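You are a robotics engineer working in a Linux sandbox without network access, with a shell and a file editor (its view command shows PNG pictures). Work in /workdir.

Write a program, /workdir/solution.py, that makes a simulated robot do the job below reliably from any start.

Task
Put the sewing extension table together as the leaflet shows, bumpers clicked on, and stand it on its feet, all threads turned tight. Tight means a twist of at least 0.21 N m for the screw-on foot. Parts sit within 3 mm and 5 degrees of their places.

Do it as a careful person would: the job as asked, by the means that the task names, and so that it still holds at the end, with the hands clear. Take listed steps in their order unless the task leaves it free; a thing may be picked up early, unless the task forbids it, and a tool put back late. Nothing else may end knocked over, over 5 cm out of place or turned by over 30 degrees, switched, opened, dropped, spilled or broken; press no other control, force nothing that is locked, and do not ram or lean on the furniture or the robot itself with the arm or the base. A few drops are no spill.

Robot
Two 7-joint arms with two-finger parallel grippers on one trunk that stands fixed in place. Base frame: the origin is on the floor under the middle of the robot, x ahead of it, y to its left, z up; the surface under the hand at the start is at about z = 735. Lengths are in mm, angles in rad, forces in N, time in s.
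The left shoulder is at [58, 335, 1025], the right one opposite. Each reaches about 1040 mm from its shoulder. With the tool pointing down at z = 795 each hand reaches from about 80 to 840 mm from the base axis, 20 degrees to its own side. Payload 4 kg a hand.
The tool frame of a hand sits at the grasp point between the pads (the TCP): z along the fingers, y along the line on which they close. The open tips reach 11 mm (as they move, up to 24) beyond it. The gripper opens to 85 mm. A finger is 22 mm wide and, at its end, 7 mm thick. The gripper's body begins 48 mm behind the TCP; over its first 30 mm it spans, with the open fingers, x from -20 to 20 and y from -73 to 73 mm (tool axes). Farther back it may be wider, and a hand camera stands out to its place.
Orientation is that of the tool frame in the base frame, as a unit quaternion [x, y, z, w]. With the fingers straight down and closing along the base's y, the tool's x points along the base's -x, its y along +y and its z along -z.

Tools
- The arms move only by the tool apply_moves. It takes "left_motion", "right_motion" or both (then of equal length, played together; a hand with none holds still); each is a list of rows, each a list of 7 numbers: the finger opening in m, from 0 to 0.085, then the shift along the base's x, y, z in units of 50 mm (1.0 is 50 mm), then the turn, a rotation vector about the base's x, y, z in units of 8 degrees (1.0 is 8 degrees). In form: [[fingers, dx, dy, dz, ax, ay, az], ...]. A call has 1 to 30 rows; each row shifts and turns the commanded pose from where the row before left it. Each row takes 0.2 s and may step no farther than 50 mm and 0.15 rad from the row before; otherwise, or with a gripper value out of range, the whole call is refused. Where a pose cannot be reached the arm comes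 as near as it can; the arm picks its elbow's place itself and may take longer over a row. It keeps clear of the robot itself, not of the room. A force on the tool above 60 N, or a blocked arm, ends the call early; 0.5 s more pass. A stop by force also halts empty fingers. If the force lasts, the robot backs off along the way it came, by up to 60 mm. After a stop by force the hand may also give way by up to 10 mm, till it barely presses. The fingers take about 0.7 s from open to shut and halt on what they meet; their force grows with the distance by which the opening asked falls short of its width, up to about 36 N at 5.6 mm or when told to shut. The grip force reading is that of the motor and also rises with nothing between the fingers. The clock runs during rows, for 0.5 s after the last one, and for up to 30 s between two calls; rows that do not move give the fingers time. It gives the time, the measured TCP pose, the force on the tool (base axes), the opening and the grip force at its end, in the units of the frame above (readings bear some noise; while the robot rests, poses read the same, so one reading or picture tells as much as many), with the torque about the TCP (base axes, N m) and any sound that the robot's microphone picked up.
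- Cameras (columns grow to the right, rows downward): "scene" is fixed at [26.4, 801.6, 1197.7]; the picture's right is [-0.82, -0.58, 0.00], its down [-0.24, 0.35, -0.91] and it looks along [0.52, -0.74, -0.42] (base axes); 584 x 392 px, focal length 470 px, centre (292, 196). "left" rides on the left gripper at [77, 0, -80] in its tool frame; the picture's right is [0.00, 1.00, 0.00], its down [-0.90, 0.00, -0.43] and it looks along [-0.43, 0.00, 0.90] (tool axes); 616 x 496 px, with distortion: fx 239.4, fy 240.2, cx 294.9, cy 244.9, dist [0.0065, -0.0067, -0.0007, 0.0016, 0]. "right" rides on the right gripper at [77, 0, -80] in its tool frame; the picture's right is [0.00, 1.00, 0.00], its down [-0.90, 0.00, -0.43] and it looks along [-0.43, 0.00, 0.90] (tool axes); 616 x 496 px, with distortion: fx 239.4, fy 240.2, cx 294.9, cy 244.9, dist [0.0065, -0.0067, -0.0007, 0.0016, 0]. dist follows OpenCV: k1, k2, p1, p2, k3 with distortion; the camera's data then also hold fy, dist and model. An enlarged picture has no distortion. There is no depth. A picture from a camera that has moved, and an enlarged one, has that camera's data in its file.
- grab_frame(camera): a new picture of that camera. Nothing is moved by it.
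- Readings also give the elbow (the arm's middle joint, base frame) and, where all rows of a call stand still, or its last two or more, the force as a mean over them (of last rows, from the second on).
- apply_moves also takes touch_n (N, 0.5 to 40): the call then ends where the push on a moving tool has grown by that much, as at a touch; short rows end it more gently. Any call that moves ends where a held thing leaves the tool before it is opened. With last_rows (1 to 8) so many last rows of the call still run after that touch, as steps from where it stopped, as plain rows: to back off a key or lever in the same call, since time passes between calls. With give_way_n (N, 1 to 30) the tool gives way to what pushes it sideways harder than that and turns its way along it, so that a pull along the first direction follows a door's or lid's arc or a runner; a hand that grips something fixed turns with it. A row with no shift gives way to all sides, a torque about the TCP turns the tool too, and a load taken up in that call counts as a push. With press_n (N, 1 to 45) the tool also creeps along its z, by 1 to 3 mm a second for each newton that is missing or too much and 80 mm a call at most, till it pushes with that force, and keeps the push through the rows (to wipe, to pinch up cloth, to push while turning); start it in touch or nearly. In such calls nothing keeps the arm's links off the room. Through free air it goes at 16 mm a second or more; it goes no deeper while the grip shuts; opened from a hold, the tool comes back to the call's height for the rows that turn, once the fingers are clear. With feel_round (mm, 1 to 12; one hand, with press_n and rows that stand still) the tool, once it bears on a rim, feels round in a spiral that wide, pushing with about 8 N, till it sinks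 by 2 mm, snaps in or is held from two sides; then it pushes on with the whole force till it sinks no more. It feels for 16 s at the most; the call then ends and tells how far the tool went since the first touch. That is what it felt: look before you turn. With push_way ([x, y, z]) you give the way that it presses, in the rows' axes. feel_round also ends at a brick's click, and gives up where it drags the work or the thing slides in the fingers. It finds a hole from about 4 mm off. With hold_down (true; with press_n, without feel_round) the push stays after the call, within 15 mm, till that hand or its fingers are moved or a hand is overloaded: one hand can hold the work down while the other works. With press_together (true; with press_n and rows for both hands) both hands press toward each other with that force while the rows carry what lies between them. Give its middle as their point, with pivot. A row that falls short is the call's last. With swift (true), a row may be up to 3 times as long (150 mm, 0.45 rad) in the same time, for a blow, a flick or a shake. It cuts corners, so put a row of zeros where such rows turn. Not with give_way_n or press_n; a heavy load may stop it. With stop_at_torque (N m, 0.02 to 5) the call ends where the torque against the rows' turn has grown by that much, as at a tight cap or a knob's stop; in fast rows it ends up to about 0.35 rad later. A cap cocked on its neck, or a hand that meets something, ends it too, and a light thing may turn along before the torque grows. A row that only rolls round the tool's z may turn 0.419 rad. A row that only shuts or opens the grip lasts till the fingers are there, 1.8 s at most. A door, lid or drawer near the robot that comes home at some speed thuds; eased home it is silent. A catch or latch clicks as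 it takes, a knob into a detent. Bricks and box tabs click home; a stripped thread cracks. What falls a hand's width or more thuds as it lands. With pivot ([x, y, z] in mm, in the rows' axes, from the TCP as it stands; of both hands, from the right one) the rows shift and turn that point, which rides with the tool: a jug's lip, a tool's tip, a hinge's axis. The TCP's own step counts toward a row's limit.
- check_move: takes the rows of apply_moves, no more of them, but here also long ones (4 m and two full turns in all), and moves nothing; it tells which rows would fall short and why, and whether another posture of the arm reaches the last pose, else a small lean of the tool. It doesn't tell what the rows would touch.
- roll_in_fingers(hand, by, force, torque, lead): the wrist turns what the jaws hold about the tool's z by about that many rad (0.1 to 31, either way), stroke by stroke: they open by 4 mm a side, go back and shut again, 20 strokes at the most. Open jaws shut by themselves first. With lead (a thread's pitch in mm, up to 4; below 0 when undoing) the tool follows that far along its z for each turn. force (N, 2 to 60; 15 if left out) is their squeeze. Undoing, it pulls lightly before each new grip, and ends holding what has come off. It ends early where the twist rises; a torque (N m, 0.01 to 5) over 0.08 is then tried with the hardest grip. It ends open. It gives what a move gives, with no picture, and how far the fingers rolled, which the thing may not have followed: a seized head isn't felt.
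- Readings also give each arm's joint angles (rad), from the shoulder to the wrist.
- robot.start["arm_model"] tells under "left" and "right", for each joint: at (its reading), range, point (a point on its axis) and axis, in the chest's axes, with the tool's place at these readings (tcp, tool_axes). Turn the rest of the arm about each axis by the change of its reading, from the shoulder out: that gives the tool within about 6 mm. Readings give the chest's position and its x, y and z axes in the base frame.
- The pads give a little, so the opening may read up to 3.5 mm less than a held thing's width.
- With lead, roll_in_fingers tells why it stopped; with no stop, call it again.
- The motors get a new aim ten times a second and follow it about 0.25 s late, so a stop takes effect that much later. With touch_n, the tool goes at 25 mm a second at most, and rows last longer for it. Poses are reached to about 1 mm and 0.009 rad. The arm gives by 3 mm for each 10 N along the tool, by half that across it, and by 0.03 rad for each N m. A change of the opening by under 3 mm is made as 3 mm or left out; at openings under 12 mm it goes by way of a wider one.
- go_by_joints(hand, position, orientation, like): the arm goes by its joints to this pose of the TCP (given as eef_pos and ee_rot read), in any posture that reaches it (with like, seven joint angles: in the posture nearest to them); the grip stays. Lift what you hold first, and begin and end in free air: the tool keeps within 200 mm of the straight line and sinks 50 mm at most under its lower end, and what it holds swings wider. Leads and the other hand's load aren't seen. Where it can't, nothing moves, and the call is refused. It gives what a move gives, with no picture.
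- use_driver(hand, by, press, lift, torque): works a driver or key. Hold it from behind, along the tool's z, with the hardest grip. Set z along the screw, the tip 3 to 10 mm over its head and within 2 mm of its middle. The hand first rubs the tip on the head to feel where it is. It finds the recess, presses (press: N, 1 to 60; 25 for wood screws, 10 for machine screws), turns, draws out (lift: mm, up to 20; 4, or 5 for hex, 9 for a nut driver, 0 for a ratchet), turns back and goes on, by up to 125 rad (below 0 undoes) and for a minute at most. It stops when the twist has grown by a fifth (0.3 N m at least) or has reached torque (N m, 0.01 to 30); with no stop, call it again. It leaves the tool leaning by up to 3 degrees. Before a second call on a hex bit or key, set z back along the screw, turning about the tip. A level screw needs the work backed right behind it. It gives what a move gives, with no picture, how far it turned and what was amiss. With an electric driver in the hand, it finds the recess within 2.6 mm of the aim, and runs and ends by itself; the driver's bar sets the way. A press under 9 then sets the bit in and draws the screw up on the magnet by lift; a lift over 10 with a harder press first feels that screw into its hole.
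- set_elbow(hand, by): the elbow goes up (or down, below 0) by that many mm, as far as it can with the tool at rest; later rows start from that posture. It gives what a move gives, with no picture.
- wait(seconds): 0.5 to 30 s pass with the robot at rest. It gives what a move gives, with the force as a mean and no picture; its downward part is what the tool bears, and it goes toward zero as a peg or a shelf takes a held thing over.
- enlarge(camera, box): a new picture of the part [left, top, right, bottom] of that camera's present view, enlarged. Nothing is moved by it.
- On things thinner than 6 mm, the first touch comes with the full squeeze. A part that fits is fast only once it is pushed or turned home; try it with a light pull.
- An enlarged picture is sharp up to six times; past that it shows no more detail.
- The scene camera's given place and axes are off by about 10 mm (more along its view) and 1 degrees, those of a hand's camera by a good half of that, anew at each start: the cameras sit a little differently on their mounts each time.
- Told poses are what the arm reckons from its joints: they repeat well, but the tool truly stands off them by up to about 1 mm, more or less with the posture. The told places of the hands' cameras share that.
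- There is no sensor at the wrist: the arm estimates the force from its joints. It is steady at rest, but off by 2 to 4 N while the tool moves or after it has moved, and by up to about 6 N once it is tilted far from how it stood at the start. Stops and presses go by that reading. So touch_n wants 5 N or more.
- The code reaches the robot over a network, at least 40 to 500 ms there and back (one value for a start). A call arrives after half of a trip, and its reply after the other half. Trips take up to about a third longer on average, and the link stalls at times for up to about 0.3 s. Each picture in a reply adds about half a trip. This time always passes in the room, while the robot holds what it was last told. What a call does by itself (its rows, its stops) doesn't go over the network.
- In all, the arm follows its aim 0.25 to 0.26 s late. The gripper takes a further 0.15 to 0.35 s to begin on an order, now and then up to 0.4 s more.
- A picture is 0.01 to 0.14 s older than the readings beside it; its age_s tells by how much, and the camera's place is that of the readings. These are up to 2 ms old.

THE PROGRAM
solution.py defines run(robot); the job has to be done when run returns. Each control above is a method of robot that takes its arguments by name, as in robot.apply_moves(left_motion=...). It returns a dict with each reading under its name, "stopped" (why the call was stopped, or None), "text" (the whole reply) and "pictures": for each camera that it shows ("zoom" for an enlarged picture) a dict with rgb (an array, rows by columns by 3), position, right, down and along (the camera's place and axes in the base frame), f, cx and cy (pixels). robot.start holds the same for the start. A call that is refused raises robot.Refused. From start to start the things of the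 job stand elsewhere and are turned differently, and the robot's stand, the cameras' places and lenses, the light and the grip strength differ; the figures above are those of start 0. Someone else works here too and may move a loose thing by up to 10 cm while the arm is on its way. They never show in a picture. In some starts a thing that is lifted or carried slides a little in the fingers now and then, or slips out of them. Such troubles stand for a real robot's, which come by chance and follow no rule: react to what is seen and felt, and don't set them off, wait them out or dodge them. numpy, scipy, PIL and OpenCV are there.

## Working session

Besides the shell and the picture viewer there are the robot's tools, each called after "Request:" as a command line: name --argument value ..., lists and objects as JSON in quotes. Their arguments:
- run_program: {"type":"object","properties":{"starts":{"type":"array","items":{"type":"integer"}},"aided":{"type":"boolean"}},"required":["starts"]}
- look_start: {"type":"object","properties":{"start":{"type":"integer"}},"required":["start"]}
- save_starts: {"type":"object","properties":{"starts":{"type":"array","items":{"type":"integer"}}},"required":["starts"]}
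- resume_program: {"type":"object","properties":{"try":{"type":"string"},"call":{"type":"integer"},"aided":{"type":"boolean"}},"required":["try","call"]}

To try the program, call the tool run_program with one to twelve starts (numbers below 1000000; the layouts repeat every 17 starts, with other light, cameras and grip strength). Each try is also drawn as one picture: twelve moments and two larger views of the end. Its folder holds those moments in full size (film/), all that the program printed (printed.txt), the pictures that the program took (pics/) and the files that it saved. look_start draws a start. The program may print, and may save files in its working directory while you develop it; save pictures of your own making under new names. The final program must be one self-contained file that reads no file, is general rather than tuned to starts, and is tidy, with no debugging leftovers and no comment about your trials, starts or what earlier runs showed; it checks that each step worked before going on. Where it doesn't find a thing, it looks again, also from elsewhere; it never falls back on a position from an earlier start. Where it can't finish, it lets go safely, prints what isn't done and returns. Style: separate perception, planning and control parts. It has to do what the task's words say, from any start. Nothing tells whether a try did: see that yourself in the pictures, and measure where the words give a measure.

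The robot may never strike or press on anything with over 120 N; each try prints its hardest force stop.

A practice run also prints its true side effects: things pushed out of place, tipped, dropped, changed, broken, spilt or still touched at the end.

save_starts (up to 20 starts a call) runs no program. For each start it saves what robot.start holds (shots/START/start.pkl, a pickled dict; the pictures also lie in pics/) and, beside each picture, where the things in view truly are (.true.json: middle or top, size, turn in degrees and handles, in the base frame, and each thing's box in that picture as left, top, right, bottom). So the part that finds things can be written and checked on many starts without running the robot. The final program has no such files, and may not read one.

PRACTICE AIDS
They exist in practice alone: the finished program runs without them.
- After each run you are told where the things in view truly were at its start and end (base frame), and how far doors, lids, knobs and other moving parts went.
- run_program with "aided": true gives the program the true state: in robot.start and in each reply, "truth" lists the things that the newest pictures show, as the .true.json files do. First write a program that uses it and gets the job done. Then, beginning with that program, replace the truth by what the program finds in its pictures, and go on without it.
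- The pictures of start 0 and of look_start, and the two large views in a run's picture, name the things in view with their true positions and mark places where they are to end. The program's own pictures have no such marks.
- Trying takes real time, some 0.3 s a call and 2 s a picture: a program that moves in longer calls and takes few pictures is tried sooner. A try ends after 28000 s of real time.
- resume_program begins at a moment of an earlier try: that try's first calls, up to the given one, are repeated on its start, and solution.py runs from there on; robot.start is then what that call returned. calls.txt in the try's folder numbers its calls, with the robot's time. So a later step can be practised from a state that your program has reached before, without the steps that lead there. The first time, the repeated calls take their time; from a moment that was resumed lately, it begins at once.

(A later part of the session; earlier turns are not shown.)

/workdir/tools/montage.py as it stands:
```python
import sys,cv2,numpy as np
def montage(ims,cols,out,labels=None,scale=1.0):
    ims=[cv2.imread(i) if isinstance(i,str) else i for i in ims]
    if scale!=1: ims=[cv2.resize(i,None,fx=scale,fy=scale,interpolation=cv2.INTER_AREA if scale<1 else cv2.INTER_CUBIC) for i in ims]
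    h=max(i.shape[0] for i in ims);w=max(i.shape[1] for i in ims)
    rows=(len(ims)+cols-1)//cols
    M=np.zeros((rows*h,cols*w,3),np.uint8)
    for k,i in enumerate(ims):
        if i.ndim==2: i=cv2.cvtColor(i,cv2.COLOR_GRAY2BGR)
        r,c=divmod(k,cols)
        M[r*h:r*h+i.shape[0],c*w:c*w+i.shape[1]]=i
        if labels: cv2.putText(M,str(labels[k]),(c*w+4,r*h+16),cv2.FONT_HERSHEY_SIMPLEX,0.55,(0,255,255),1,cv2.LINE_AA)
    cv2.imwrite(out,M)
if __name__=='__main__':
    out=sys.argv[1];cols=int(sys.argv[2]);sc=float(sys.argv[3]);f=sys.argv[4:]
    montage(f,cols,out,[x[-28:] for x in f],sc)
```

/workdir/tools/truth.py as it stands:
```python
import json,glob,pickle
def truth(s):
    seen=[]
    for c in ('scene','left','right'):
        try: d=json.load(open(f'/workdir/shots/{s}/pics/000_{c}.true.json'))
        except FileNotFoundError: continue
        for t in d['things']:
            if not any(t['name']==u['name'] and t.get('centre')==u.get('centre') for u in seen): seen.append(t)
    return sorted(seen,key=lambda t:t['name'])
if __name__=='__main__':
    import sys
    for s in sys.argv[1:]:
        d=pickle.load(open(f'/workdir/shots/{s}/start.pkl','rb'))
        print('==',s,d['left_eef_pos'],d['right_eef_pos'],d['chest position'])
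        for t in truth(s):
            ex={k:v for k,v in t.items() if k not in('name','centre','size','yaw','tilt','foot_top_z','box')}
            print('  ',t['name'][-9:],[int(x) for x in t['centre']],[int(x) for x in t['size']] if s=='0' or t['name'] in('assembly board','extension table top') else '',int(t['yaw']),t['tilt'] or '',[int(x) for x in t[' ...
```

Request:
run_program --starts '[4]'

```text
start 4: the program ran to its end; ended at 5 s after 11 calls; force stops 0; side effects: none; picture: runs/002_start4/film.png
truly, at the start (base frame, mm): extension table top middle [490.0, 94.0, 778.0], turned -91.0 degrees; table brace middle [494.0, 299.0, 748.0], turned -2.0 degrees; table brace middle [486.0, -111.0, 748.0], turned 0.0 degrees; table leg middle [545.0, 463.0, 767.0], turned -78.0 degrees; table leg middle [346.0, -24.0, 767.0], turned 142.0 degrees; table leg middle [492.0, 445.0, 767.0], turned -37.0 degrees; table leg middle [502.0, -184.0, 767.0], turned 139.0 degrees; red bumper middle [349.0, 158.0, 752.0], turned -144.0 degrees; red bumper middle [630.0, 7.0, 752.0], turned -172.0 degrees; screw-on foot middle [434.0, 541.0, 744.0], turned 73.0 degrees; screw-on foot middle [338.0, -167.0, 753.0], turned -115.0 degrees; screw-on foot middle [378.0, 431.0, 753.0], turned -134.0 degrees; screw-on foot middle [375.0, -255.0, 753.0], turned 101.0 degrees; assembly board middle [490.0, 94.0, 739.0], turned -91.0 degrees; leaflet middle [816.0, 168.0, 868.0], turned -84.0 degrees
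truly, at the end (base frame, mm): extension table top middle [490.0, 94.0, 778.0], turned -91.0 degrees; table brace middle [494.0, 299.0, 748.0], turned -2.0 degrees; table brace middle [486.0, -111.0, 748.0], turned 0.0 degrees; table leg middle [545.0, 463.0, 767.0], turned -78.0 degrees; table leg middle [346.0, -24.0, 767.0], turned 142.0 degrees; table leg middle [492.0, 445.0, 767.0], turned -37.0 degrees; table leg middle [502.0, -184.0, 767.0], turned 139.0 degrees; red bumper middle [349.0, 158.0, 752.0], turned -144.0 degrees; red bumper middle [630.0, 7.0, 752.0], turned -172.0 degrees; screw-on foot middle [434.0, 541.0, 744.0], turned 73.0 degrees; screw-on foot middle [338.0, -167.0, 753.0], turned -115.0 degrees; screw-on foot middle [378.0, 431.0, 753.0], turned -134.0 degrees; screw-on foot middle [375.0, -255.0, 753.0], turned 101.0 degrees; assembly board middle [490.0, 94.0, 739.0], turned -91.0 degrees
keys(['stopped', 'text', '5.01 times; it has an f, cx and cy of its own', 'pictures']) dict_keys(['zoom'])
{'position': array([ 471.5,  511.6, 1090.7]), 'right': array([2.8e-03, 1.0e+00, 8.0e-04]), 'down': array([ 0.9019, -0.0029,  0.432 ]), 'along': array([ 4.320e-01, -5.000e-04, -9.019e-01]), 'f': 1199.7, 'cx': 1036.2, 'cy': 724.4, 'age_s': 0.052} (500, 616, 3)
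{'stopped': None, 'text': 'every row is in reach', 'every row is in reach': '', 'pictures': {}}
{'stopped': None, 'text': 'left hand would fall short: row 1, 2 (row 1: joint 4 at its end (1 is at the shoulder); short by 842.0 mm and 0.0 rad; no clear posture reaches the last pose from here)', 'left hand would fall short': 'row 1, 2 (row 1: joint 4 at its end (1 is at the shoulder); short by 842.0 mm and 0.0 rad; no clear posture reaches the last pose from here)', 'pictures': {}}
{'stopped': None, 'text': 't: 4.8\nleft_eef_pos: [548.4, 511.3, 1010.2]\nleft_ee_rot: [0.001, 1.0, 0.0, 0.001]\nleft_ft_force: [-2.4, 0.9, 0.4]\nleft_mean force: [-2.31, 0.84, 0.41]\nleft_torque: [-0.13, -0.37, -0.03]\nleft_opening: 85.2\nleft_grip_force: 0.2\nleft_joint angles: [0.202, 0.705, 1.112, 1.281, -0.621, 1.511, -2.307]\nleft_elbow: [333.0, 282.9, 1340.8]\nright_eef_pos: [452.2, -84.7, 1051.7]\nright_ee_rot: [0.0, 1.0, 0.0, 0.0]\nright_ft_force: [-0.8, 0.1, -0.5]\nright_mean force: [-0.83, 0.08, -0.54]\nright_torque: [-0.14, -0.2, -0.01]\nright_opening: 85.2\nright_grip_force: 0.0\nright_joint angles: [0.37, 0.391, -0.284, 1.367, 0.11, 1.398, 2.491]\nright_elbow: [210.0, -278.0, 1414.0]\nchest position: [0.0, -0.1, 1024.7]\nchest axes: [[1.0, 0.0, 0.0], [0.0, 1.0, 0.0], [0.0, 0.0, 1.0]]', 't': 4.8, 'left_eef_pos': [548.4, 511.3, 1010.2], 'left_ee_rot': [0.001, 1.0, 0.0, 0.001], 'left_ft_force': [-2.4, 0.9, 0.4], 'left_mean force': [-2.31, 0.84, 0.41], 'left_torque': [-0.13, -0.37, -0.03], 'left_opening': 85.2, 'left_grip_force': 0.2, 'left_joint angles': [0.202, 0.705, 1.112, 1.281, -0.621, 1.511, -2.307], 'left_elbow': [333.0, 282.9, 1340.8], 'right_eef_pos': [452.2, -84.7, 1051.7], 'right_ee_rot': [0.0, 1.0, 0.0, 0.0], 'right_ft_force': [-0.8, 0.1, -0.5], 'right_mean force': [-0.83, 0.08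, -0.54], 'right_torque': [-0.14, -0.2, -0.01], 'right_opening': 85.2, 'right_grip_force': 0.0, 'right_joint angles': [0.37, 0.391, -0.284, 1.367, 0.11, 1.398, 2.491], 'right_elbow': [210.0, -278.0, 1414.0], 'chest position': [0.0, -0.1, 1024.7], 'chest axes': [[1.0, 0.0, 0.0], [0.0, 1.0, 0.0], [0.0, 0.0, 1.0]], 'pictures': {}}
```

```bash
cd /workdir; ls -R runs/002_start4; head -c 3500 runs/002_start4/printed.txt; cat runs/002_start4/calls.txt
```

```text
runs/002_start4:
calls.txt
film
film.png
pics
printed.txt
solution.py

runs/002_start4/film:
00_0s.png
01_0s.png
02_0s.png
03_0s.png
04_0s.png
05_0s.png
06_5s.png
07_5s.png
08_5s.png
09_5s.png
10_5s.png
11_5s.png

runs/002_start4/pics:
000_left.json
000_left.png
000_right.json
000_right.png
000_scene.json
000_scene.png
001_zoom.json
001_zoom.png
002_zoom.json
002_zoom.png
003_zoom.json
003_zoom.png
004_zoom.json
004_zoom.png
005_zoom.json
005_zoom.png
007_left.json
007_left.png
008_zoom.json
008_zoom.png
/workdir/runs/002_start4 ['.link', 'solution.py', 'printed.txt', 'pics'] 3.13.15 (main, Aug  5 2026, 12:25:43) [GCC 15.3.0] 2
['Refused', 'start']
2.06 times; it has an f, cx and cy of its own
{'position': array([-6.0000e-01,  8.8410e+02,  1.0811e+03]), 'right': array([-0.8236, -0.5671,  0.    ]), 'down': array([-0.1558,  0.2263, -0.9615]), 'along': array([ 0.5453, -0.7919, -0.2748]), 'f': 1072.0, 'cx': 564.3, 'cy': 260.0, 'age_s': 0.028} (392, 584, 3)
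t: 2.6
left_eef_pos: [548.8, 511.0, 1010.1]
left_ee_rot: [0.001, 1.0, -0.002, 0.0]
left_ft_force: [-0.9, 0.4, 0.2]
left_torque: [0.13, 0.01, 0.08]
left_opening: 85.2
left_grip_force: 0.1
left_joint angles: [0.199, 0.707, 1.108, 1.278, -0.623, 1.517, -2.306]
left_elbow: [334.0, 283.9, 1341.0]
right_eef_pos: [452.3, -84.6, 1051.7]
right_ee_rot: [0.0, 1.0, 0.0, 0.001]
right_ft_force: [-0.8, -0.1, -1.1]
right_torque: [-0.05, -0.25, 0.01]
right_opening: 85.2
right_grip_force: 0.1
right_joint angles: [0.37, 0.391, -0.284, 1.367, 0.11, 1.398, 2.491]
right_elbow: [210.1, -277.9, 1415.0]
left joints allow a turn about the tool's z of: [6.283, -0.873]
chest position: [0.0, -0.1, 1024.7]
chest axes: [[1.0, 0.0, -0.0001], [0.0, 1.0, 0.0], [0.0001, 0.0, 1.0]]
dict_keys(['stopped', 'text', 't', 'left_eef_pos', 'left_ee_rot', 'left_ft_force', 'left_torque', 'left_opening', 'left_grip_force', 'left_joint angles', 'left_elbow', 'right_eef_pos', 'right_ee_rot', 'right_ft_force', 'right_torque', 'right_opening', 'right_grip_force', 'right_joint angles', 'right_elbow', "left joints allow a turn about the tool's z of", 'chest position', 'chest axes', 'pictures']) dict_keys([])
taken
dict_keys(['stopped', 'text', 'taken', 'pictures']) dict_keys(['left'])
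5.01 times; it has an f, cx and cy of its own
dict_keys(['stopped', 'text', '5.01 times; it has an f, cx and cy of its own', 'pictures']) dict_keys(['zoom'])
{'position': array([ 471.5,  511.6, 1090.7]), 'right': array([2.8e-03, 1.0e+00, 8.0e-04]), 'down': array([ 0.9019, -0.0029,  0.432 ]), 'along': array([ 4.320e-01, -5.000e-04, -9.019e-01]), 'f': 1199.7, 'cx': 1036.2, 'cy': 724.4, 'age_s': 0.052} (500, 616, 3)
{'stopped': None, 'text': 'every row is in reach', 'every row is in reach': '', 'pictures': {}}
{'stopped': None, 'text': 'left hand would fall short: row 1, 2 (row 1: joint 4 at its end (1 is at the shoulder); short by 842.0 mm and 0.0 rad; no clear posture reaches the last pose from here)', 'left hand would fall short': 'row 1, 2 (row 1: joint 4 at its end (1 is at the shoulder); short by 842.0 mm and 0.0 rad; no clear posture reaches the last pose from here)', 'pictures': {}}
{'stopped': None, 'text': 't: 4.8\nleft_eef_pos: [548.4, 511.3, 1010.2]\nleft_ee_rot: [0.001, 1.0, 0.0, 0.001]\nleft_ft_force: [-2.4, 0.9, 0.4]\nleft_mean force: [-2.31, 0.84, 0.41]\nleft_torque: [-0.13, -0.37, -0.03]\nleft_opening: 85.2\nleft_grip_force: 0.2\nleft_joint angles: [0.202, 0.705, 1.112, 1.281, -0.621, 1.511, -2.307]\nleft_elbow: [333.0, 282.9, 1340.8]\nright_eef_pos: [452.2, -84.7, 1051.7]\nright_ee_rot: [0.0, 1.0, 0.0, 0.0]\nright_ft_force: [-0.8, 0.1, -0.5]\nright_mean force: [-0.83, 0.08, -0.54]\nright_torque: [-0.14, -0.2, -0.01]\nright_opening: 85.2\nright_grip_force: 0.0\nright_joint angles: [0.37, 0.391, -0.284, 1.367, 0.11, 1.398, 2.491]\nright_elbow: [210.0, -278.0, 1414.0]\nchest position: [0.0, -0.1, 1024.7]\nchest axes: [[1.0, 0.0, 0.0], [0.0, 1.0, 0.0], [0.0, 0.0, 1.0]]', 't': 4.8, 'left_eef_pos': [548.4, 511.3, 1010.2], 'left_ee_rot': [0.001, 1.0, 01 0.1 s enlarge
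2 0.5 s enlarge
3 0.8 s enlarge
4 1.1 s enlarge
5 1.4 s enlarge
6 2.6 s apply_moves
7 2.8 s grab_frame
8 3.1 s enlarge
9 3.4 s check_move
10 3.6 s check_move
11 4.8 s wait
```

```bash
cd /workdir; python3 tools/montage.py view/m.png 2 1.4 runs/002_start4/pics/00{2,3,4,5}_zoom.png
```

```text
(no output)
```

View /workdir/view/m.png

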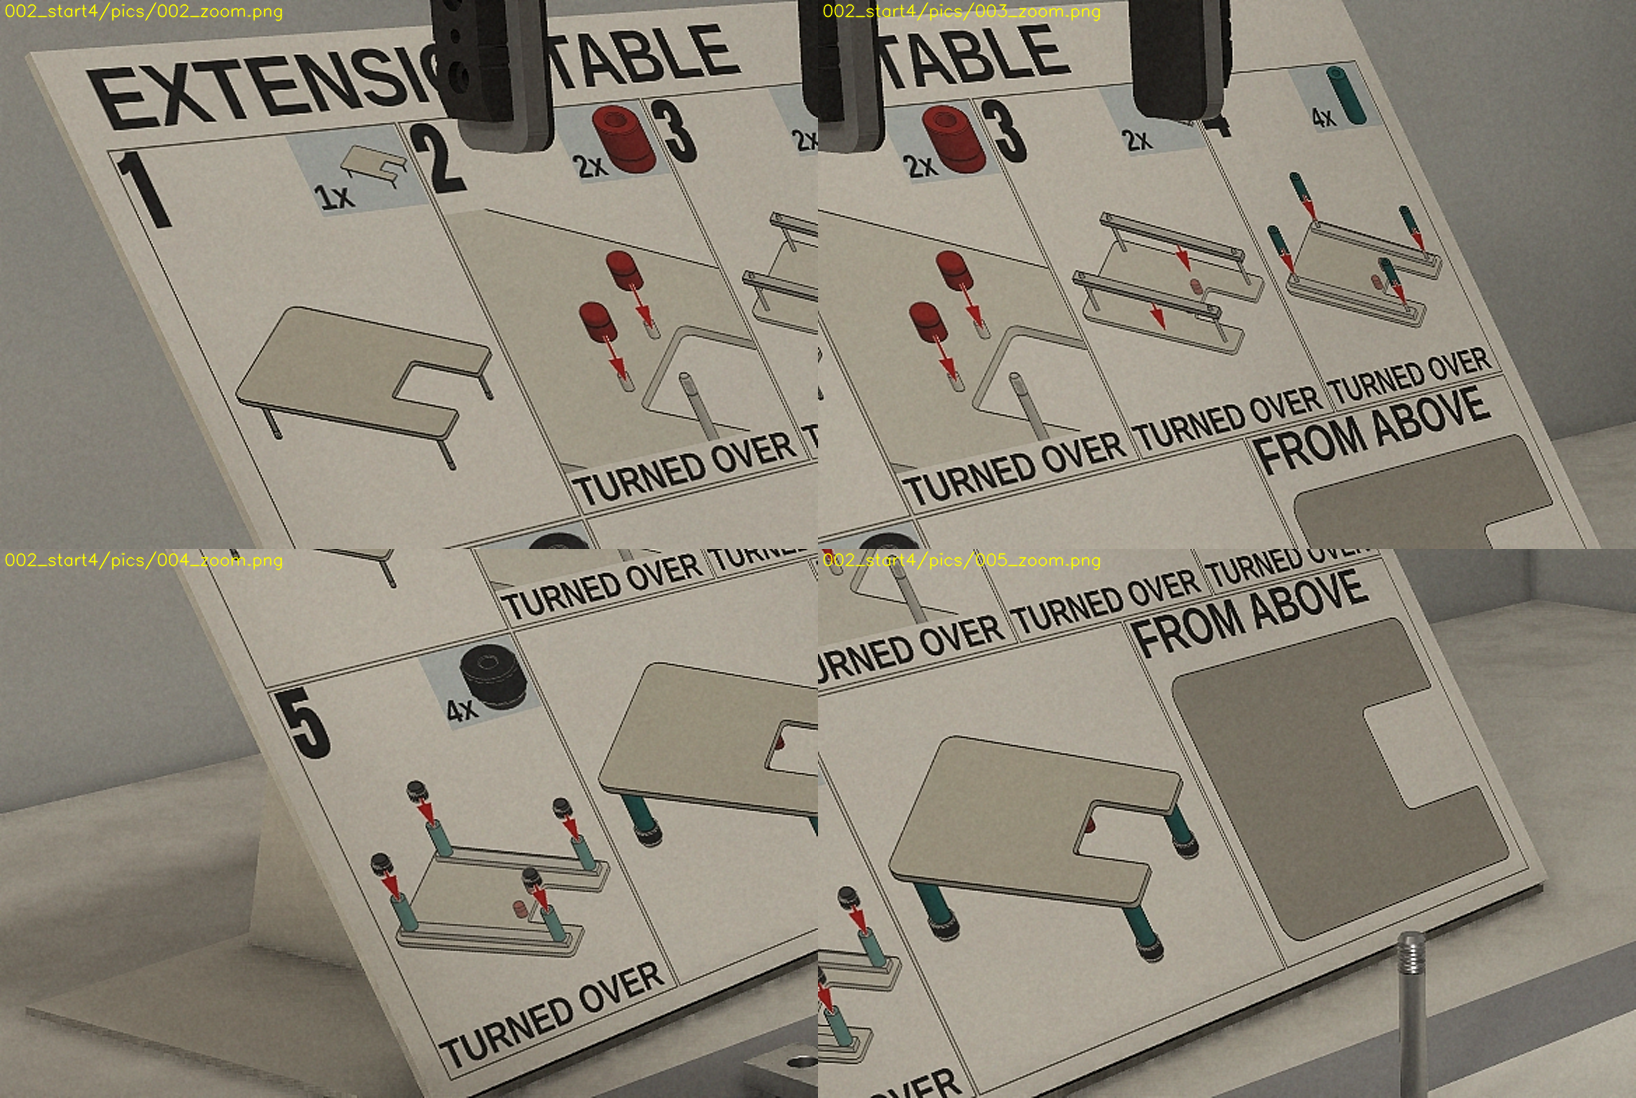

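View /workdir/runs/002_start4/film.png

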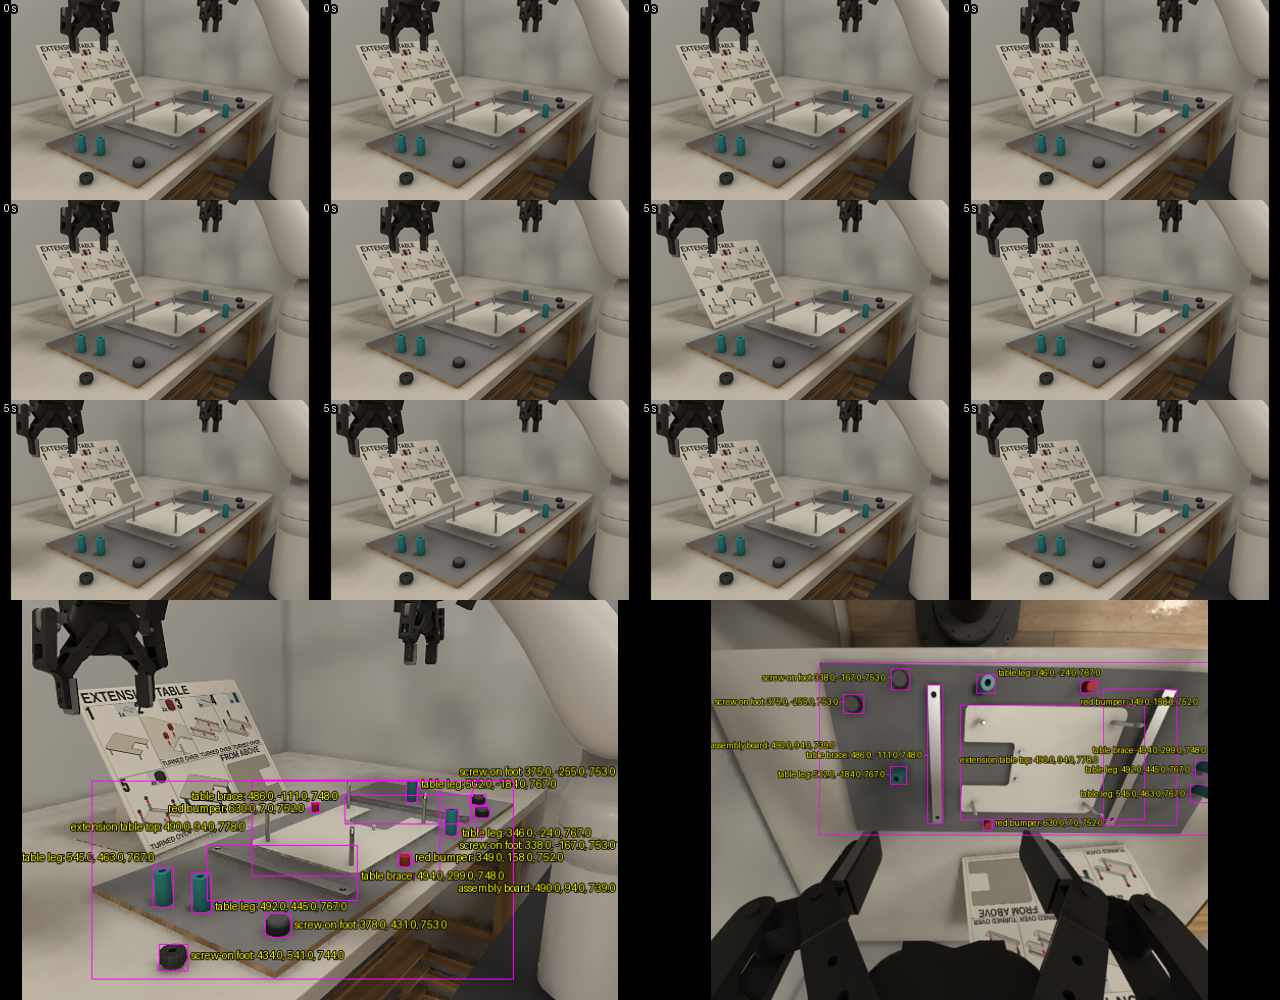

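```bash
mkdir -p /workdir/dev; cd /workdir
cat > dev/base.py <<'E'
import numpy as np, time, pickle
from scipy.spatial.transform import Rotation as Rot
DOWN=np.array([[-1.,0,0],[0,1,0],[0,0,-1]])
def rz(a): return Rot.from_rotvec([0,0,np.radians(a)]).as_matrix()
def ry(a): return Rot.from_rotvec([0,np.radians(a),0]).as_matrix()
def rx(a): return Rot.from_rotvec([np.radians(a),0,0]).as_matrix()
class Bot:
    def __init__(s,robot):
        s.r=robot; s.last=robot.start; s.op={h:min(85,robot.start[h+'_opening']) for h in('left','right')}; s.shots=[]
    def call(s,name,**k):
        t=time.time()
        r=getattr(s.r,name)(**k)
        if 'left_eef_pos' in r: s.last=r
        s.dt=time.time()-t
        return r
    def pose(s,h): return np.array(s.last[h+'_eef_pos']),Rot.from_quat(s.last[h+'_ee_rot']).as_matrix()
    def rows(s,h,p,R,op=None,v=45,w=0.14):
        p0,R0=s.pose(h)
        if op is not None: s.op[h]=op
        d=np.array(p)-p0; rv=Rot.from_matrix(R@R0.T).as_rotvec()
        n=int(max(1,np.ceil(np.linalg.norm(d)/v),np.ceil(np.linalg.norm(rv)/w)))
        return [[s.op[h]/1000,*(d/n/50),*(np.degrees(rv)/8/n)]]*n
    def go(s,h,p,R,op=None,v=45,w=0.14,**k):
        rows=s.rows(h,p,R,op,v,w)
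        for i in range(0,len(rows),30):
            r=s.call('apply_moves',**{h+'_motion':[[float(x) for x in q] for q in rows[i:i+30]]},**k)
            if r['stopped']: print('STOP',r['stopped']);break
        return r
    def rel(s,h,d=(0,0,0),rv=(0,0,0),n=1,op=None,**k):
        if op is not None: s.op[h]=op
        row=[s.op[h]/1000,*(np.array(d)/n/50),*(np.array(rv)/8/n)]
        return s.call('apply_moves',**{h+'_motion':[[float(x) for x in row]]*n},**k)
    def show(s,h,tag=''):
        r=s.last
        print(tag,'t',r['t'],'p',r[h+'_eef_pos'],'q',r[h+'_ee_rot'],'F',r.get(h+'_mean force',r[h+'_ft_force']),'T',r[h+'_torque'],'op',r[h+'_opening'],r[h+'_grip_force'],'stop',r['stopped'],'dt %.1f'%s.dt)
        ex=[l for l in r['text'].split('\n') if not l.startswith(('t:','left_','right_','chest','left joints','right joints'))]
        if ex: print('    ',ex)
    def cam(s,h):
        p,R=s.pose(h)
        C=np.array([[0,1,0],[-.902,0,-.431],[-.431,0,.902]]).T
        return p+R@np.array([77,0,-80.]),R@C
    def zoom(s,h,P,z=6):
        c,R=s.cam(h); q=R.T@(np.array(P)-c); u=294.9+239.4*q[0]/q[2]; v=244.9+240.2*q[1]/q[2]
        w,hh=616/z/2,496/z/2
        u=min(max(u,w),616-w); v=min(max(v,hh),496-hh)
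        r=s.call('enlarge',camera=h,box=[float(u-w),float(v-hh),float(u+w),float(v+hh)])
        s.shots.append((h,s.last,r['pictures']['zoom'])); return r['pictures']['zoom']
    def grab(s,h):
        r=s.call('grab_frame',camera=h); s.shots.append((h,s.last,r['pictures'][h])); return r['pictures'][h]
    def save(s): pickle.dump(s.shots,open('shots.pkl','wb'))
E
cat > solution.py <<'E'
import sys; sys.path.insert(0,'/workdir/dev')
from base import *
def run(robot):
    b=Bot(robot)
    print(robot.start.get('truth'))
    # start 4: top 490,94 yaw -91
    h='left'
    b.go(h,[470,480,860],DOWN); b.show(h)
    b.grab(h); print(b.dt)
    for P in ([434,541,744],[378,431,753],[492,445,767]): b.zoom(h,P,5); print(b.dt)
    b.go(h,[440,330,860],DOWN); b.show(h)
    b.grab(h)
    for P in ([494-125,303,752],[410,220,790]): b.zoom(h,P,4)
    b.go(h,[350,160,850],DOWN); b.show(h)
    b.grab(h)
    b.zoom(h,[349,158,752],6)
    b.go(h,[520,94,1000],DOWN); b.show(h)
    b.grab(h)
    b.zoom(h,[490,94,750],2.3)
    b.go(h,[470,50,860],DOWN); b.show(h)
    b.zoom(h,[470,40,750],4)
    b.go(h,[470,450,1000],DOWN); b.show(h)
    for box in ([290,200,350,270],[310,210,400,280],[110,240,200,310],[120,320,180,370],[220,290,280,340],[340,225,400,275]):
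        robot.enlarge(camera='scene',box=box)
    b.save()
E
```

```text
(no output)
```

Request:
run_program --starts '[4]' --aided true

```text
start 4: the program ran to its end; ended at 17 s after 24 calls; force stops 0; side effects: none; picture: runs/003_start4/film.png
truly, at the start (base frame, mm): extension table top middle [490.0, 94.0, 778.0], turned -91.0 degrees; table brace middle [494.0, 299.0, 748.0], turned -2.0 degrees; table brace middle [486.0, -111.0, 748.0], turned 0.0 degrees; table leg middle [545.0, 463.0, 767.0], turned -78.0 degrees; table leg middle [346.0, -24.0, 767.0], turned 142.0 degrees; table leg middle [492.0, 445.0, 767.0], turned -37.0 degrees; table leg middle [502.0, -184.0, 767.0], turned 139.0 degrees; red bumper middle [349.0, 158.0, 752.0], turned -144.0 degrees; red bumper middle [630.0, 7.0, 752.0], turned -172.0 degrees; screw-on foot middle [434.0, 541.0, 744.0], turned 73.0 degrees; screw-on foot middle [338.0, -167.0, 753.0], turned -115.0 degrees; screw-on foot middle [378.0, 431.0, 753.0], turned -134.0 degrees; screw-on foot middle [375.0, -255.0, 753.0], turned 101.0 degrees; assembly board middle [490.0, 94.0, 739.0], turned -91.0 degrees; leaflet middle [816.0, 168.0, 868.0], turned -84.0 degrees
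truly, at the end (base frame, mm): extension table top middle [490.0, 94.0, 778.0], turned -91.0 degrees; table brace middle [494.0, 299.0, 748.0], turned -2.0 degrees; table brace middle [486.0, -111.0, 748.0], turned 0.0 degrees; table leg middle [545.0, 463.0, 767.0], turned -78.0 degrees; table leg middle [346.0, -24.0, 767.0], turned 142.0 degrees; table leg middle [492.0, 445.0, 767.0], turned -37.0 degrees; table leg middle [502.0, -184.0, 767.0], turned 139.0 degrees; red bumper middle [349.0, 158.0, 752.0], turned -144.0 degrees; red bumper middle [630.0, 7.0, 752.0], turned -172.0 degrees; screw-on foot middle [434.0, 541.0, 744.0], turned 73.0 degrees; screw-on foot middle [338.0, -167.0, 753.0], turned -115.0 degrees; screw-on foot middle [378.0, 431.0, 753.0], turned -134.0 degrees; screw-on foot middle [375.0, -255.0, 753.0], turned 101.0 degrees; assembly board middle [490.0, 94.0, 739.0], turned -91.0 degrees
': [22.0, 22.0, 46.0], 'yaw': -78.0, 'tilt': 0, 'foot_top_z': [744.0, 790.0]}, {'name': 'table leg', 'centre': [346.0, -24.0, 767.0], 'size': [22.0, 22.0, 46.0], 'yaw': 142.0, 'tilt': 0, 'foot_top_z': [744.0, 790.0]}, {'name': 'table leg', 'centre': [492.0, 445.0, 767.0], 'size': [22.0, 22.0, 46.0], 'yaw': -37.0, 'tilt': 0, 'foot_top_z': [744.0, 790.0]}, {'name': 'table leg', 'centre': [502.0, -184.0, 767.0], 'size': [22.0, 22.0, 46.0], 'yaw': 139.0, 'tilt': 0, 'foot_top_z': [744.0, 790.0]}, {'name': 'red bumper', 'centre': [349.0, 158.0, 752.0], 'size': [18.0, 18.0, 16.0], 'yaw': -144.0, 'tilt': 0, 'foot_top_z': [744.0, 760.0]}, {'name': 'red bumper', 'centre': [630.0, 7.0, 752.0], 'size': [18.0, 18.0, 16.0], 'yaw': -172.0, 'tilt': 0, 'foot_top_z': [744.0, 760.0]}, {'name': 'screw-on foot', 'centre': [434.0, 541.0, 744.0], 'size': [29.0, 29.0, 18.0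], 'yaw': 73.0, 'tilt': 180, 'foot_top_z': [735.0, 753.0]}, {'name': 'screw-on foot', 'centre': [338.0, -167.0, 753.0], 'size': [29.0, 29.0, 18.0], 'yaw': -115.0, 'tilt': 0, 'foot_top_z': [744.0, 762.0]}, {'name': 'screw-on foot', 'centre': [378.0, 431.0, 753.0], 'size': [29.0, 29.0, 18.0], 'yaw': -134.0, 'tilt': 0, 'foot_top_z': [744.0, 762.0]}, {'name': 'screw-on foot', 'centre': [375.0, -255.0, 753.0], 'size': [29.0, 29.0, 18.0], 'yaw': 101.0, 'tilt': 0, 'foot_top_z': [744.0, 762.0]}, {'name': 'assembly board', 'centre': [490.0, 94.0, 739.0], 'size': [800.0, 340.0, 9.0], 'yaw': -91.0, 'tilt': 0, 'foot_top_z': [735.0, 744.0]}, {'name': 'leaflet', 'centre': [816.0, 168.0, 868.0], 'size': [420.0, 193.0, 265.0], 'yaw': -84.0, 'tilt': 0, 'foot_top_z': [735.0, 1000.0]}]
 t 1.8 p [469.4, 480.5, 859.9] q [0.001, 1.0, 0.0, 0.0] F [0.8, 0.2, 0.6] T [0.05, 0.01, 0.03] op 85.2 0.1 stop None dt 0.8
0.5202391147613525
0.4742588996887207
0.41376352310180664
0.4866616725921631
 t 4.5 p [440.6, 329.4, 860.8] q [0.0, 1.0, 0.002, 0.002] F [-1.9, 1.1, -0.1] T [-0.19, -0.24, -0.05] op 85.2 0.1 stop None dt 0.8
 t 7.1 p [350.4, 160.2, 848.7] q [-0.001, 1.0, 0.0, -0.002] F [-2.2, 2.0, 0.5] T [-0.34, -0.33, 0.18] op 85.2 0.0 stop None dt 0.8
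 t 9.6 p [519.9, 94.8, 1000.3] q [-0.001, 1.0, 0.0, -0.003] F [-1.5, 0.5, -1.1] T [-0.02, -0.17, 0.24] op 85.2 0.0 stop None dt 1.0
 t 11.7 p [469.8, 49.9, 860.0] q [-0.001, 1.0, -0.003, 0.004] F [-0.5, 1.5, -0.2] T [-0.18, -0.11, 0.1] op 85.2 0.0 stop None dt 0.7
 t 14.7 p [469.6, 450.3, 1000.9] q [0.001, 1.0, -0.001, -0.001] F [-1.7, 0.4, 0.3] T [0.04, -0.3, 0.11] op 85.2 0.1 stop None dt 1.2
```

```bash
cd /workdir; ls runs/003_start4/pics/*.png | tr '\n' ' '; python3 tools/montage.py view/m.png 3 1.0 runs/003_start4/pics/00{2,3,4,5,8,9}_*.png runs/003_start4/pics/01{2,5,7}_*.png; python3 tools/montage.py view/m2.png 3 1.0 runs/003_start4/pics/0{19,20,21,22,23,24}_*.png
```

```text
runs/003_start4/pics/000_left.png runs/003_start4/pics/000_right.png runs/003_start4/pics/000_scene.png runs/003_start4/pics/002_left.png runs/003_start4/pics/003_zoom.png runs/003_start4/pics/004_zoom.png runs/003_start4/pics/005_zoom.png runs/003_start4/pics/007_left.png runs/003_start4/pics/008_zoom.png runs/003_start4/pics/009_zoom.png runs/003_start4/pics/012_left.png runs/003_start4/pics/013_zoom.png runs/003_start4/pics/015_left.png runs/003_start4/pics/016_zoom.png runs/003_start4/pics/019_zoom.png runs/003_start4/pics/021_zoom.png runs/003_start4/pics/022_zoom.png runs/003_start4/pics/023_zoom.png runs/003_start4/pics/024_zoom.png runs/003_start4/pics/025_zoom.png runs/003_start4/pics/026_zoom.png [ WARN:0@0.093] global loadsave.cpp:275 findDecoder imread_('runs/003_start4/pics/017_*.png'): can't open/read file: check file path/integrity
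Traceback (most recent call last):
  File "/workdir/tools/montage.py", line 16, in <module>
    montage(f,cols,out,[x[-28:] for x in f],sc)
    ~~~~~~~^^^^^^^^^^^^^^^^^^^^^^^^^^^^^^^^^^^^
  File "/workdir/tools/montage.py", line 5, in montage
    h=max(i.shape[0] for i in ims);w=max(i.shape[1] for i in ims)
  File "/workdir/tools/montage.py", line 5, in <genexpr>
    h=max(i.shape[0] for i in ims);w=max(i.shape[1] for i in ims)
          ^^^^^^^
AttributeError: 'NoneType' object has no attribute 'shape'
[ WARN:0@0.019] global loadsave.cpp:275 findDecoder imread_('runs/003_start4/pics/020_*.png'): can't open/read file: check file path/integrity
Traceback (most recent call last):
  File "/workdir/tools/montage.py", line 16, in <module>
    montage(f,cols,out,[x[-28:] for x in f],sc)
    ~~~~~~~^^^^^^^^^^^^^^^^^^^^^^^^^^^^^^^^^^^^
  File "/workdir/tools/montage.py", line 5, in montage
    h=max(i.shape[0] for i in ims);w=max(i.shape[1] for i in ims)
  File "/workdir/tools/montage.py", line 5, in <genexpr>
    h=max(i.shape[0] for i in ims);w=max(i.shape[1] for i in ims)
          ^^^^^^^
AttributeError: 'NoneType' object has no attribute 'shape'
```

View /workdir/view/m.png

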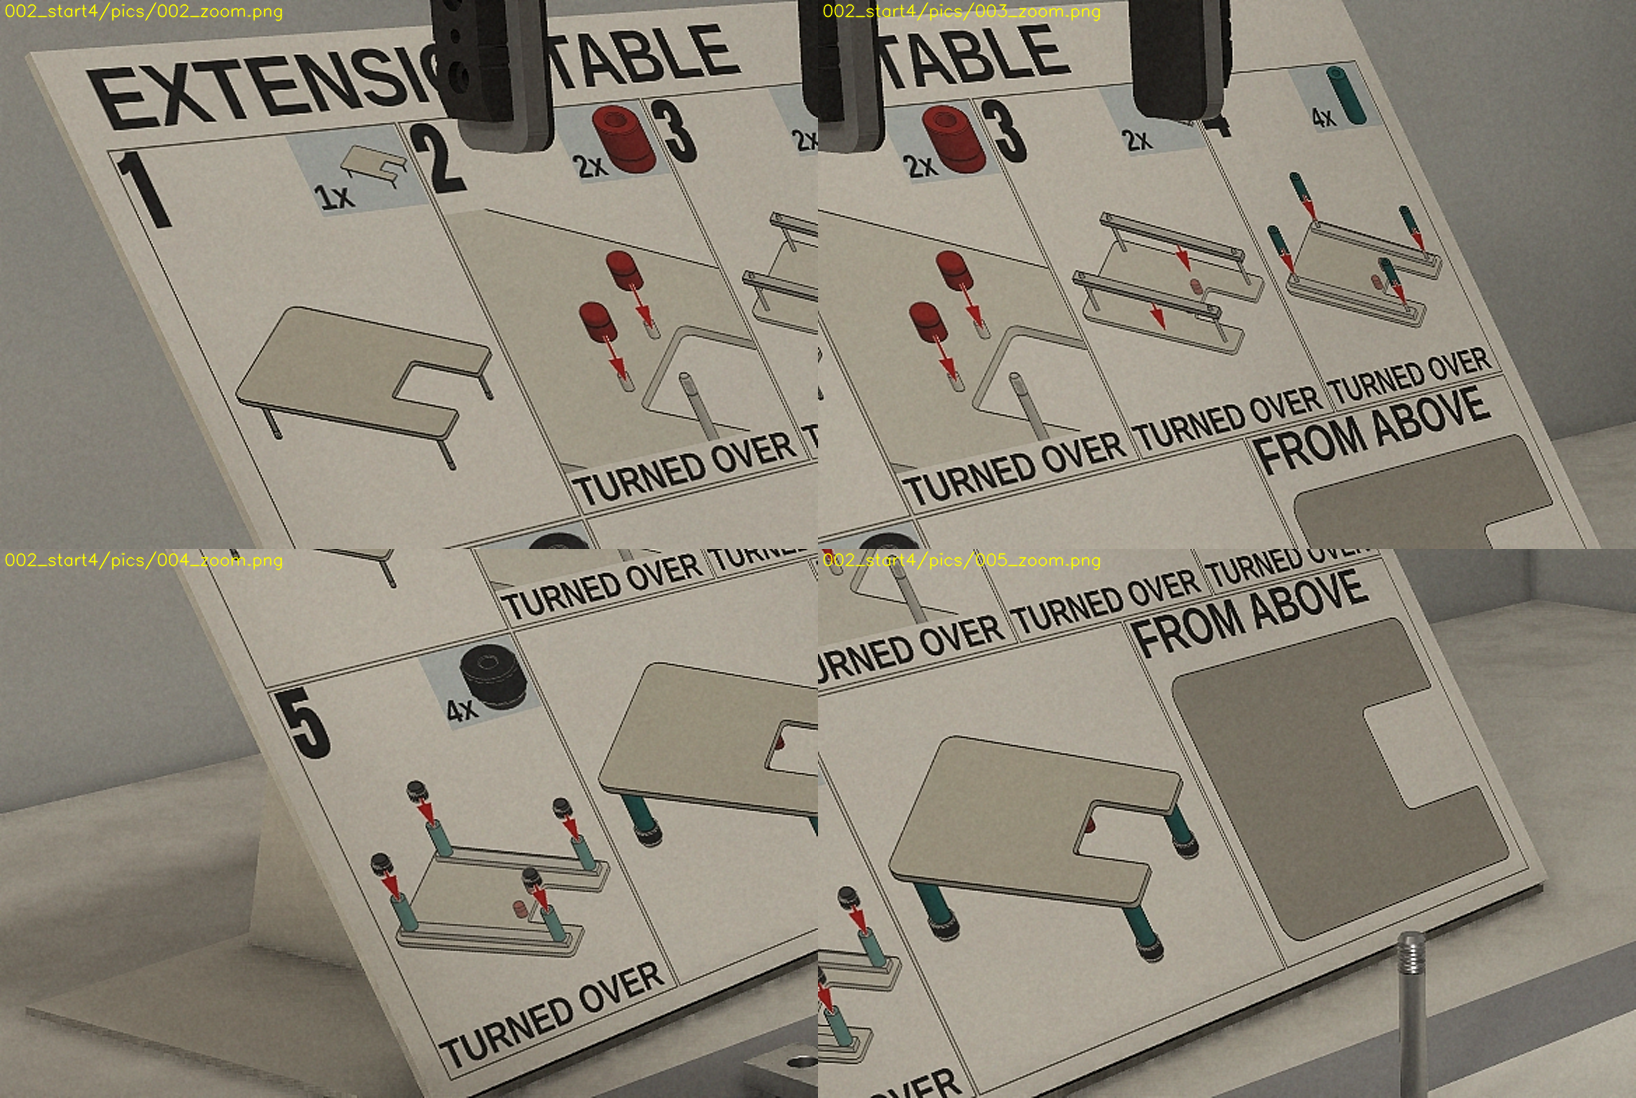

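View /workdir/view/m2.png

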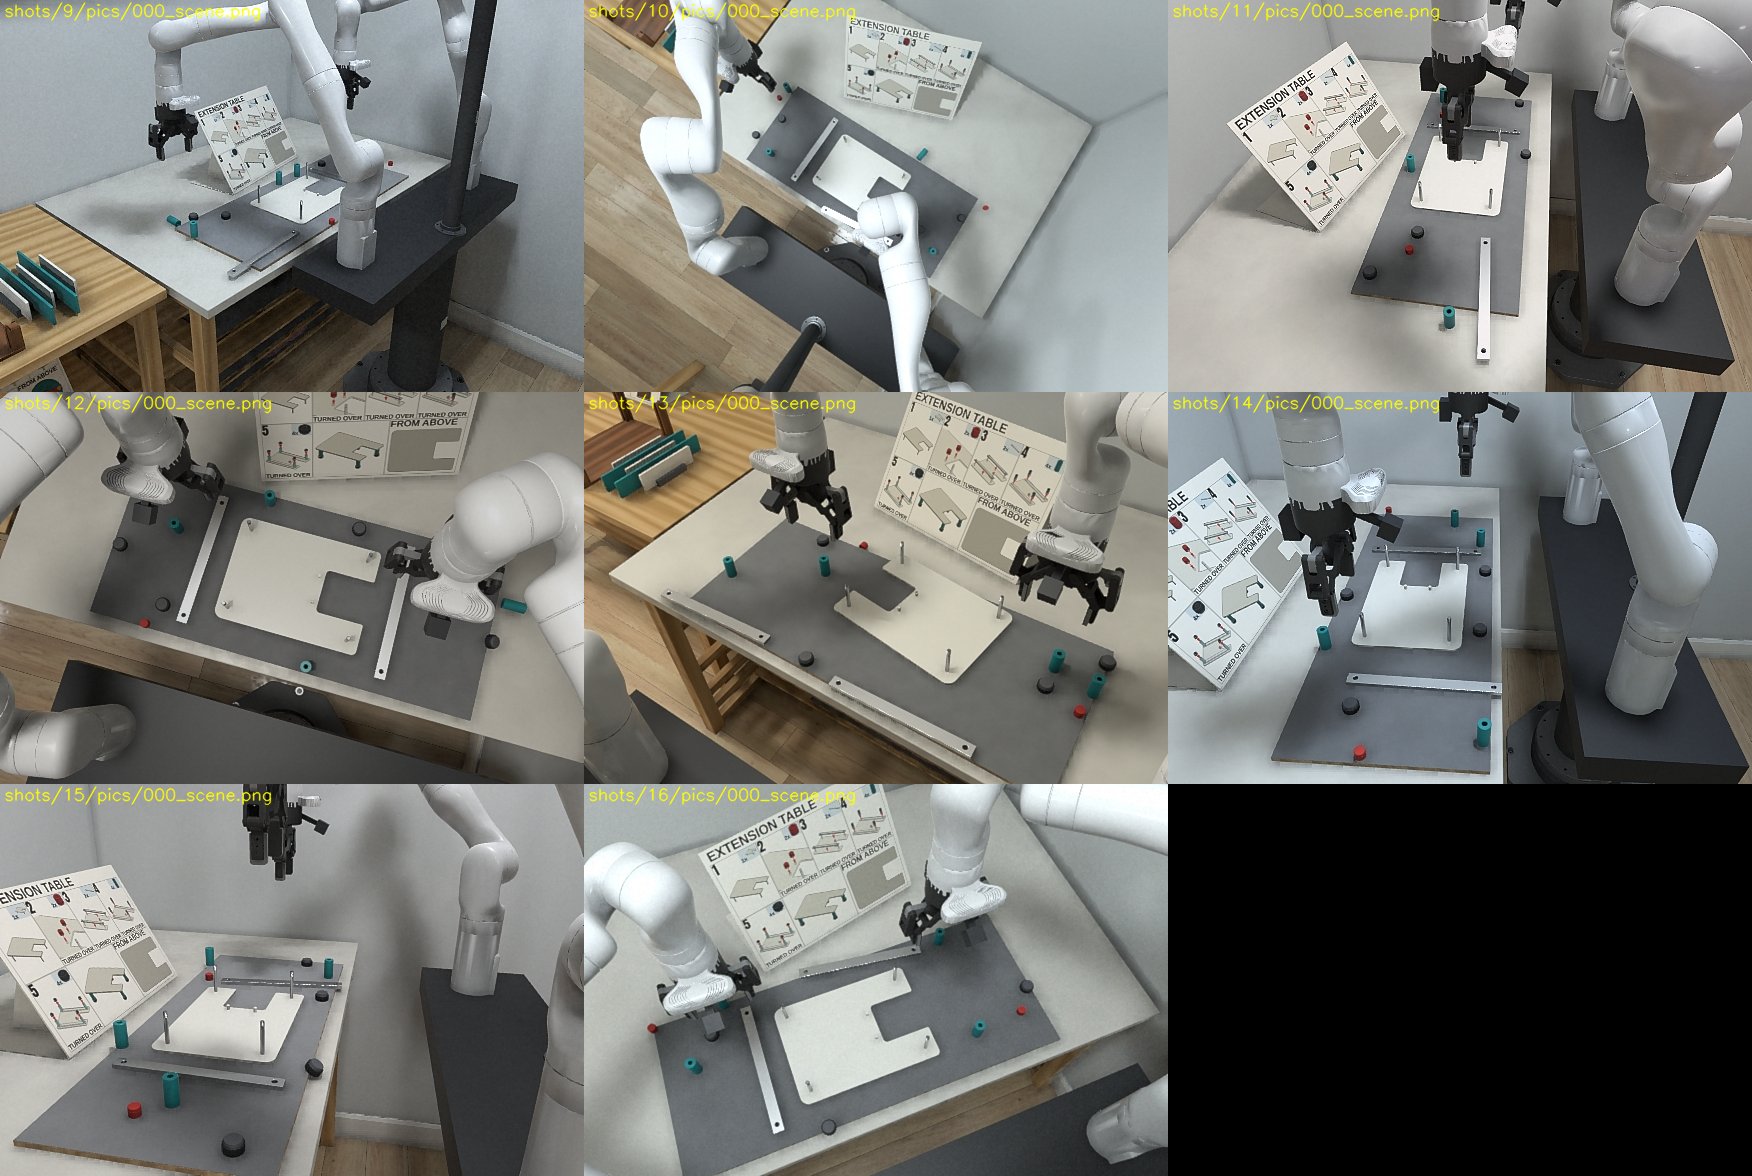

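```bash
cd /workdir; rm view/*; P=runs/003_start4/pics; python3 tools/montage.py view/m.png 3 1.0 $P/00{2,3,4,5,8,9}_*.png $P/01{3,6,9}_*.png; python3 tools/montage.py view/m2.png 3 0.9 $P/02{1,2,3,4,5,6}_*.png
```

```text
(no output)
```

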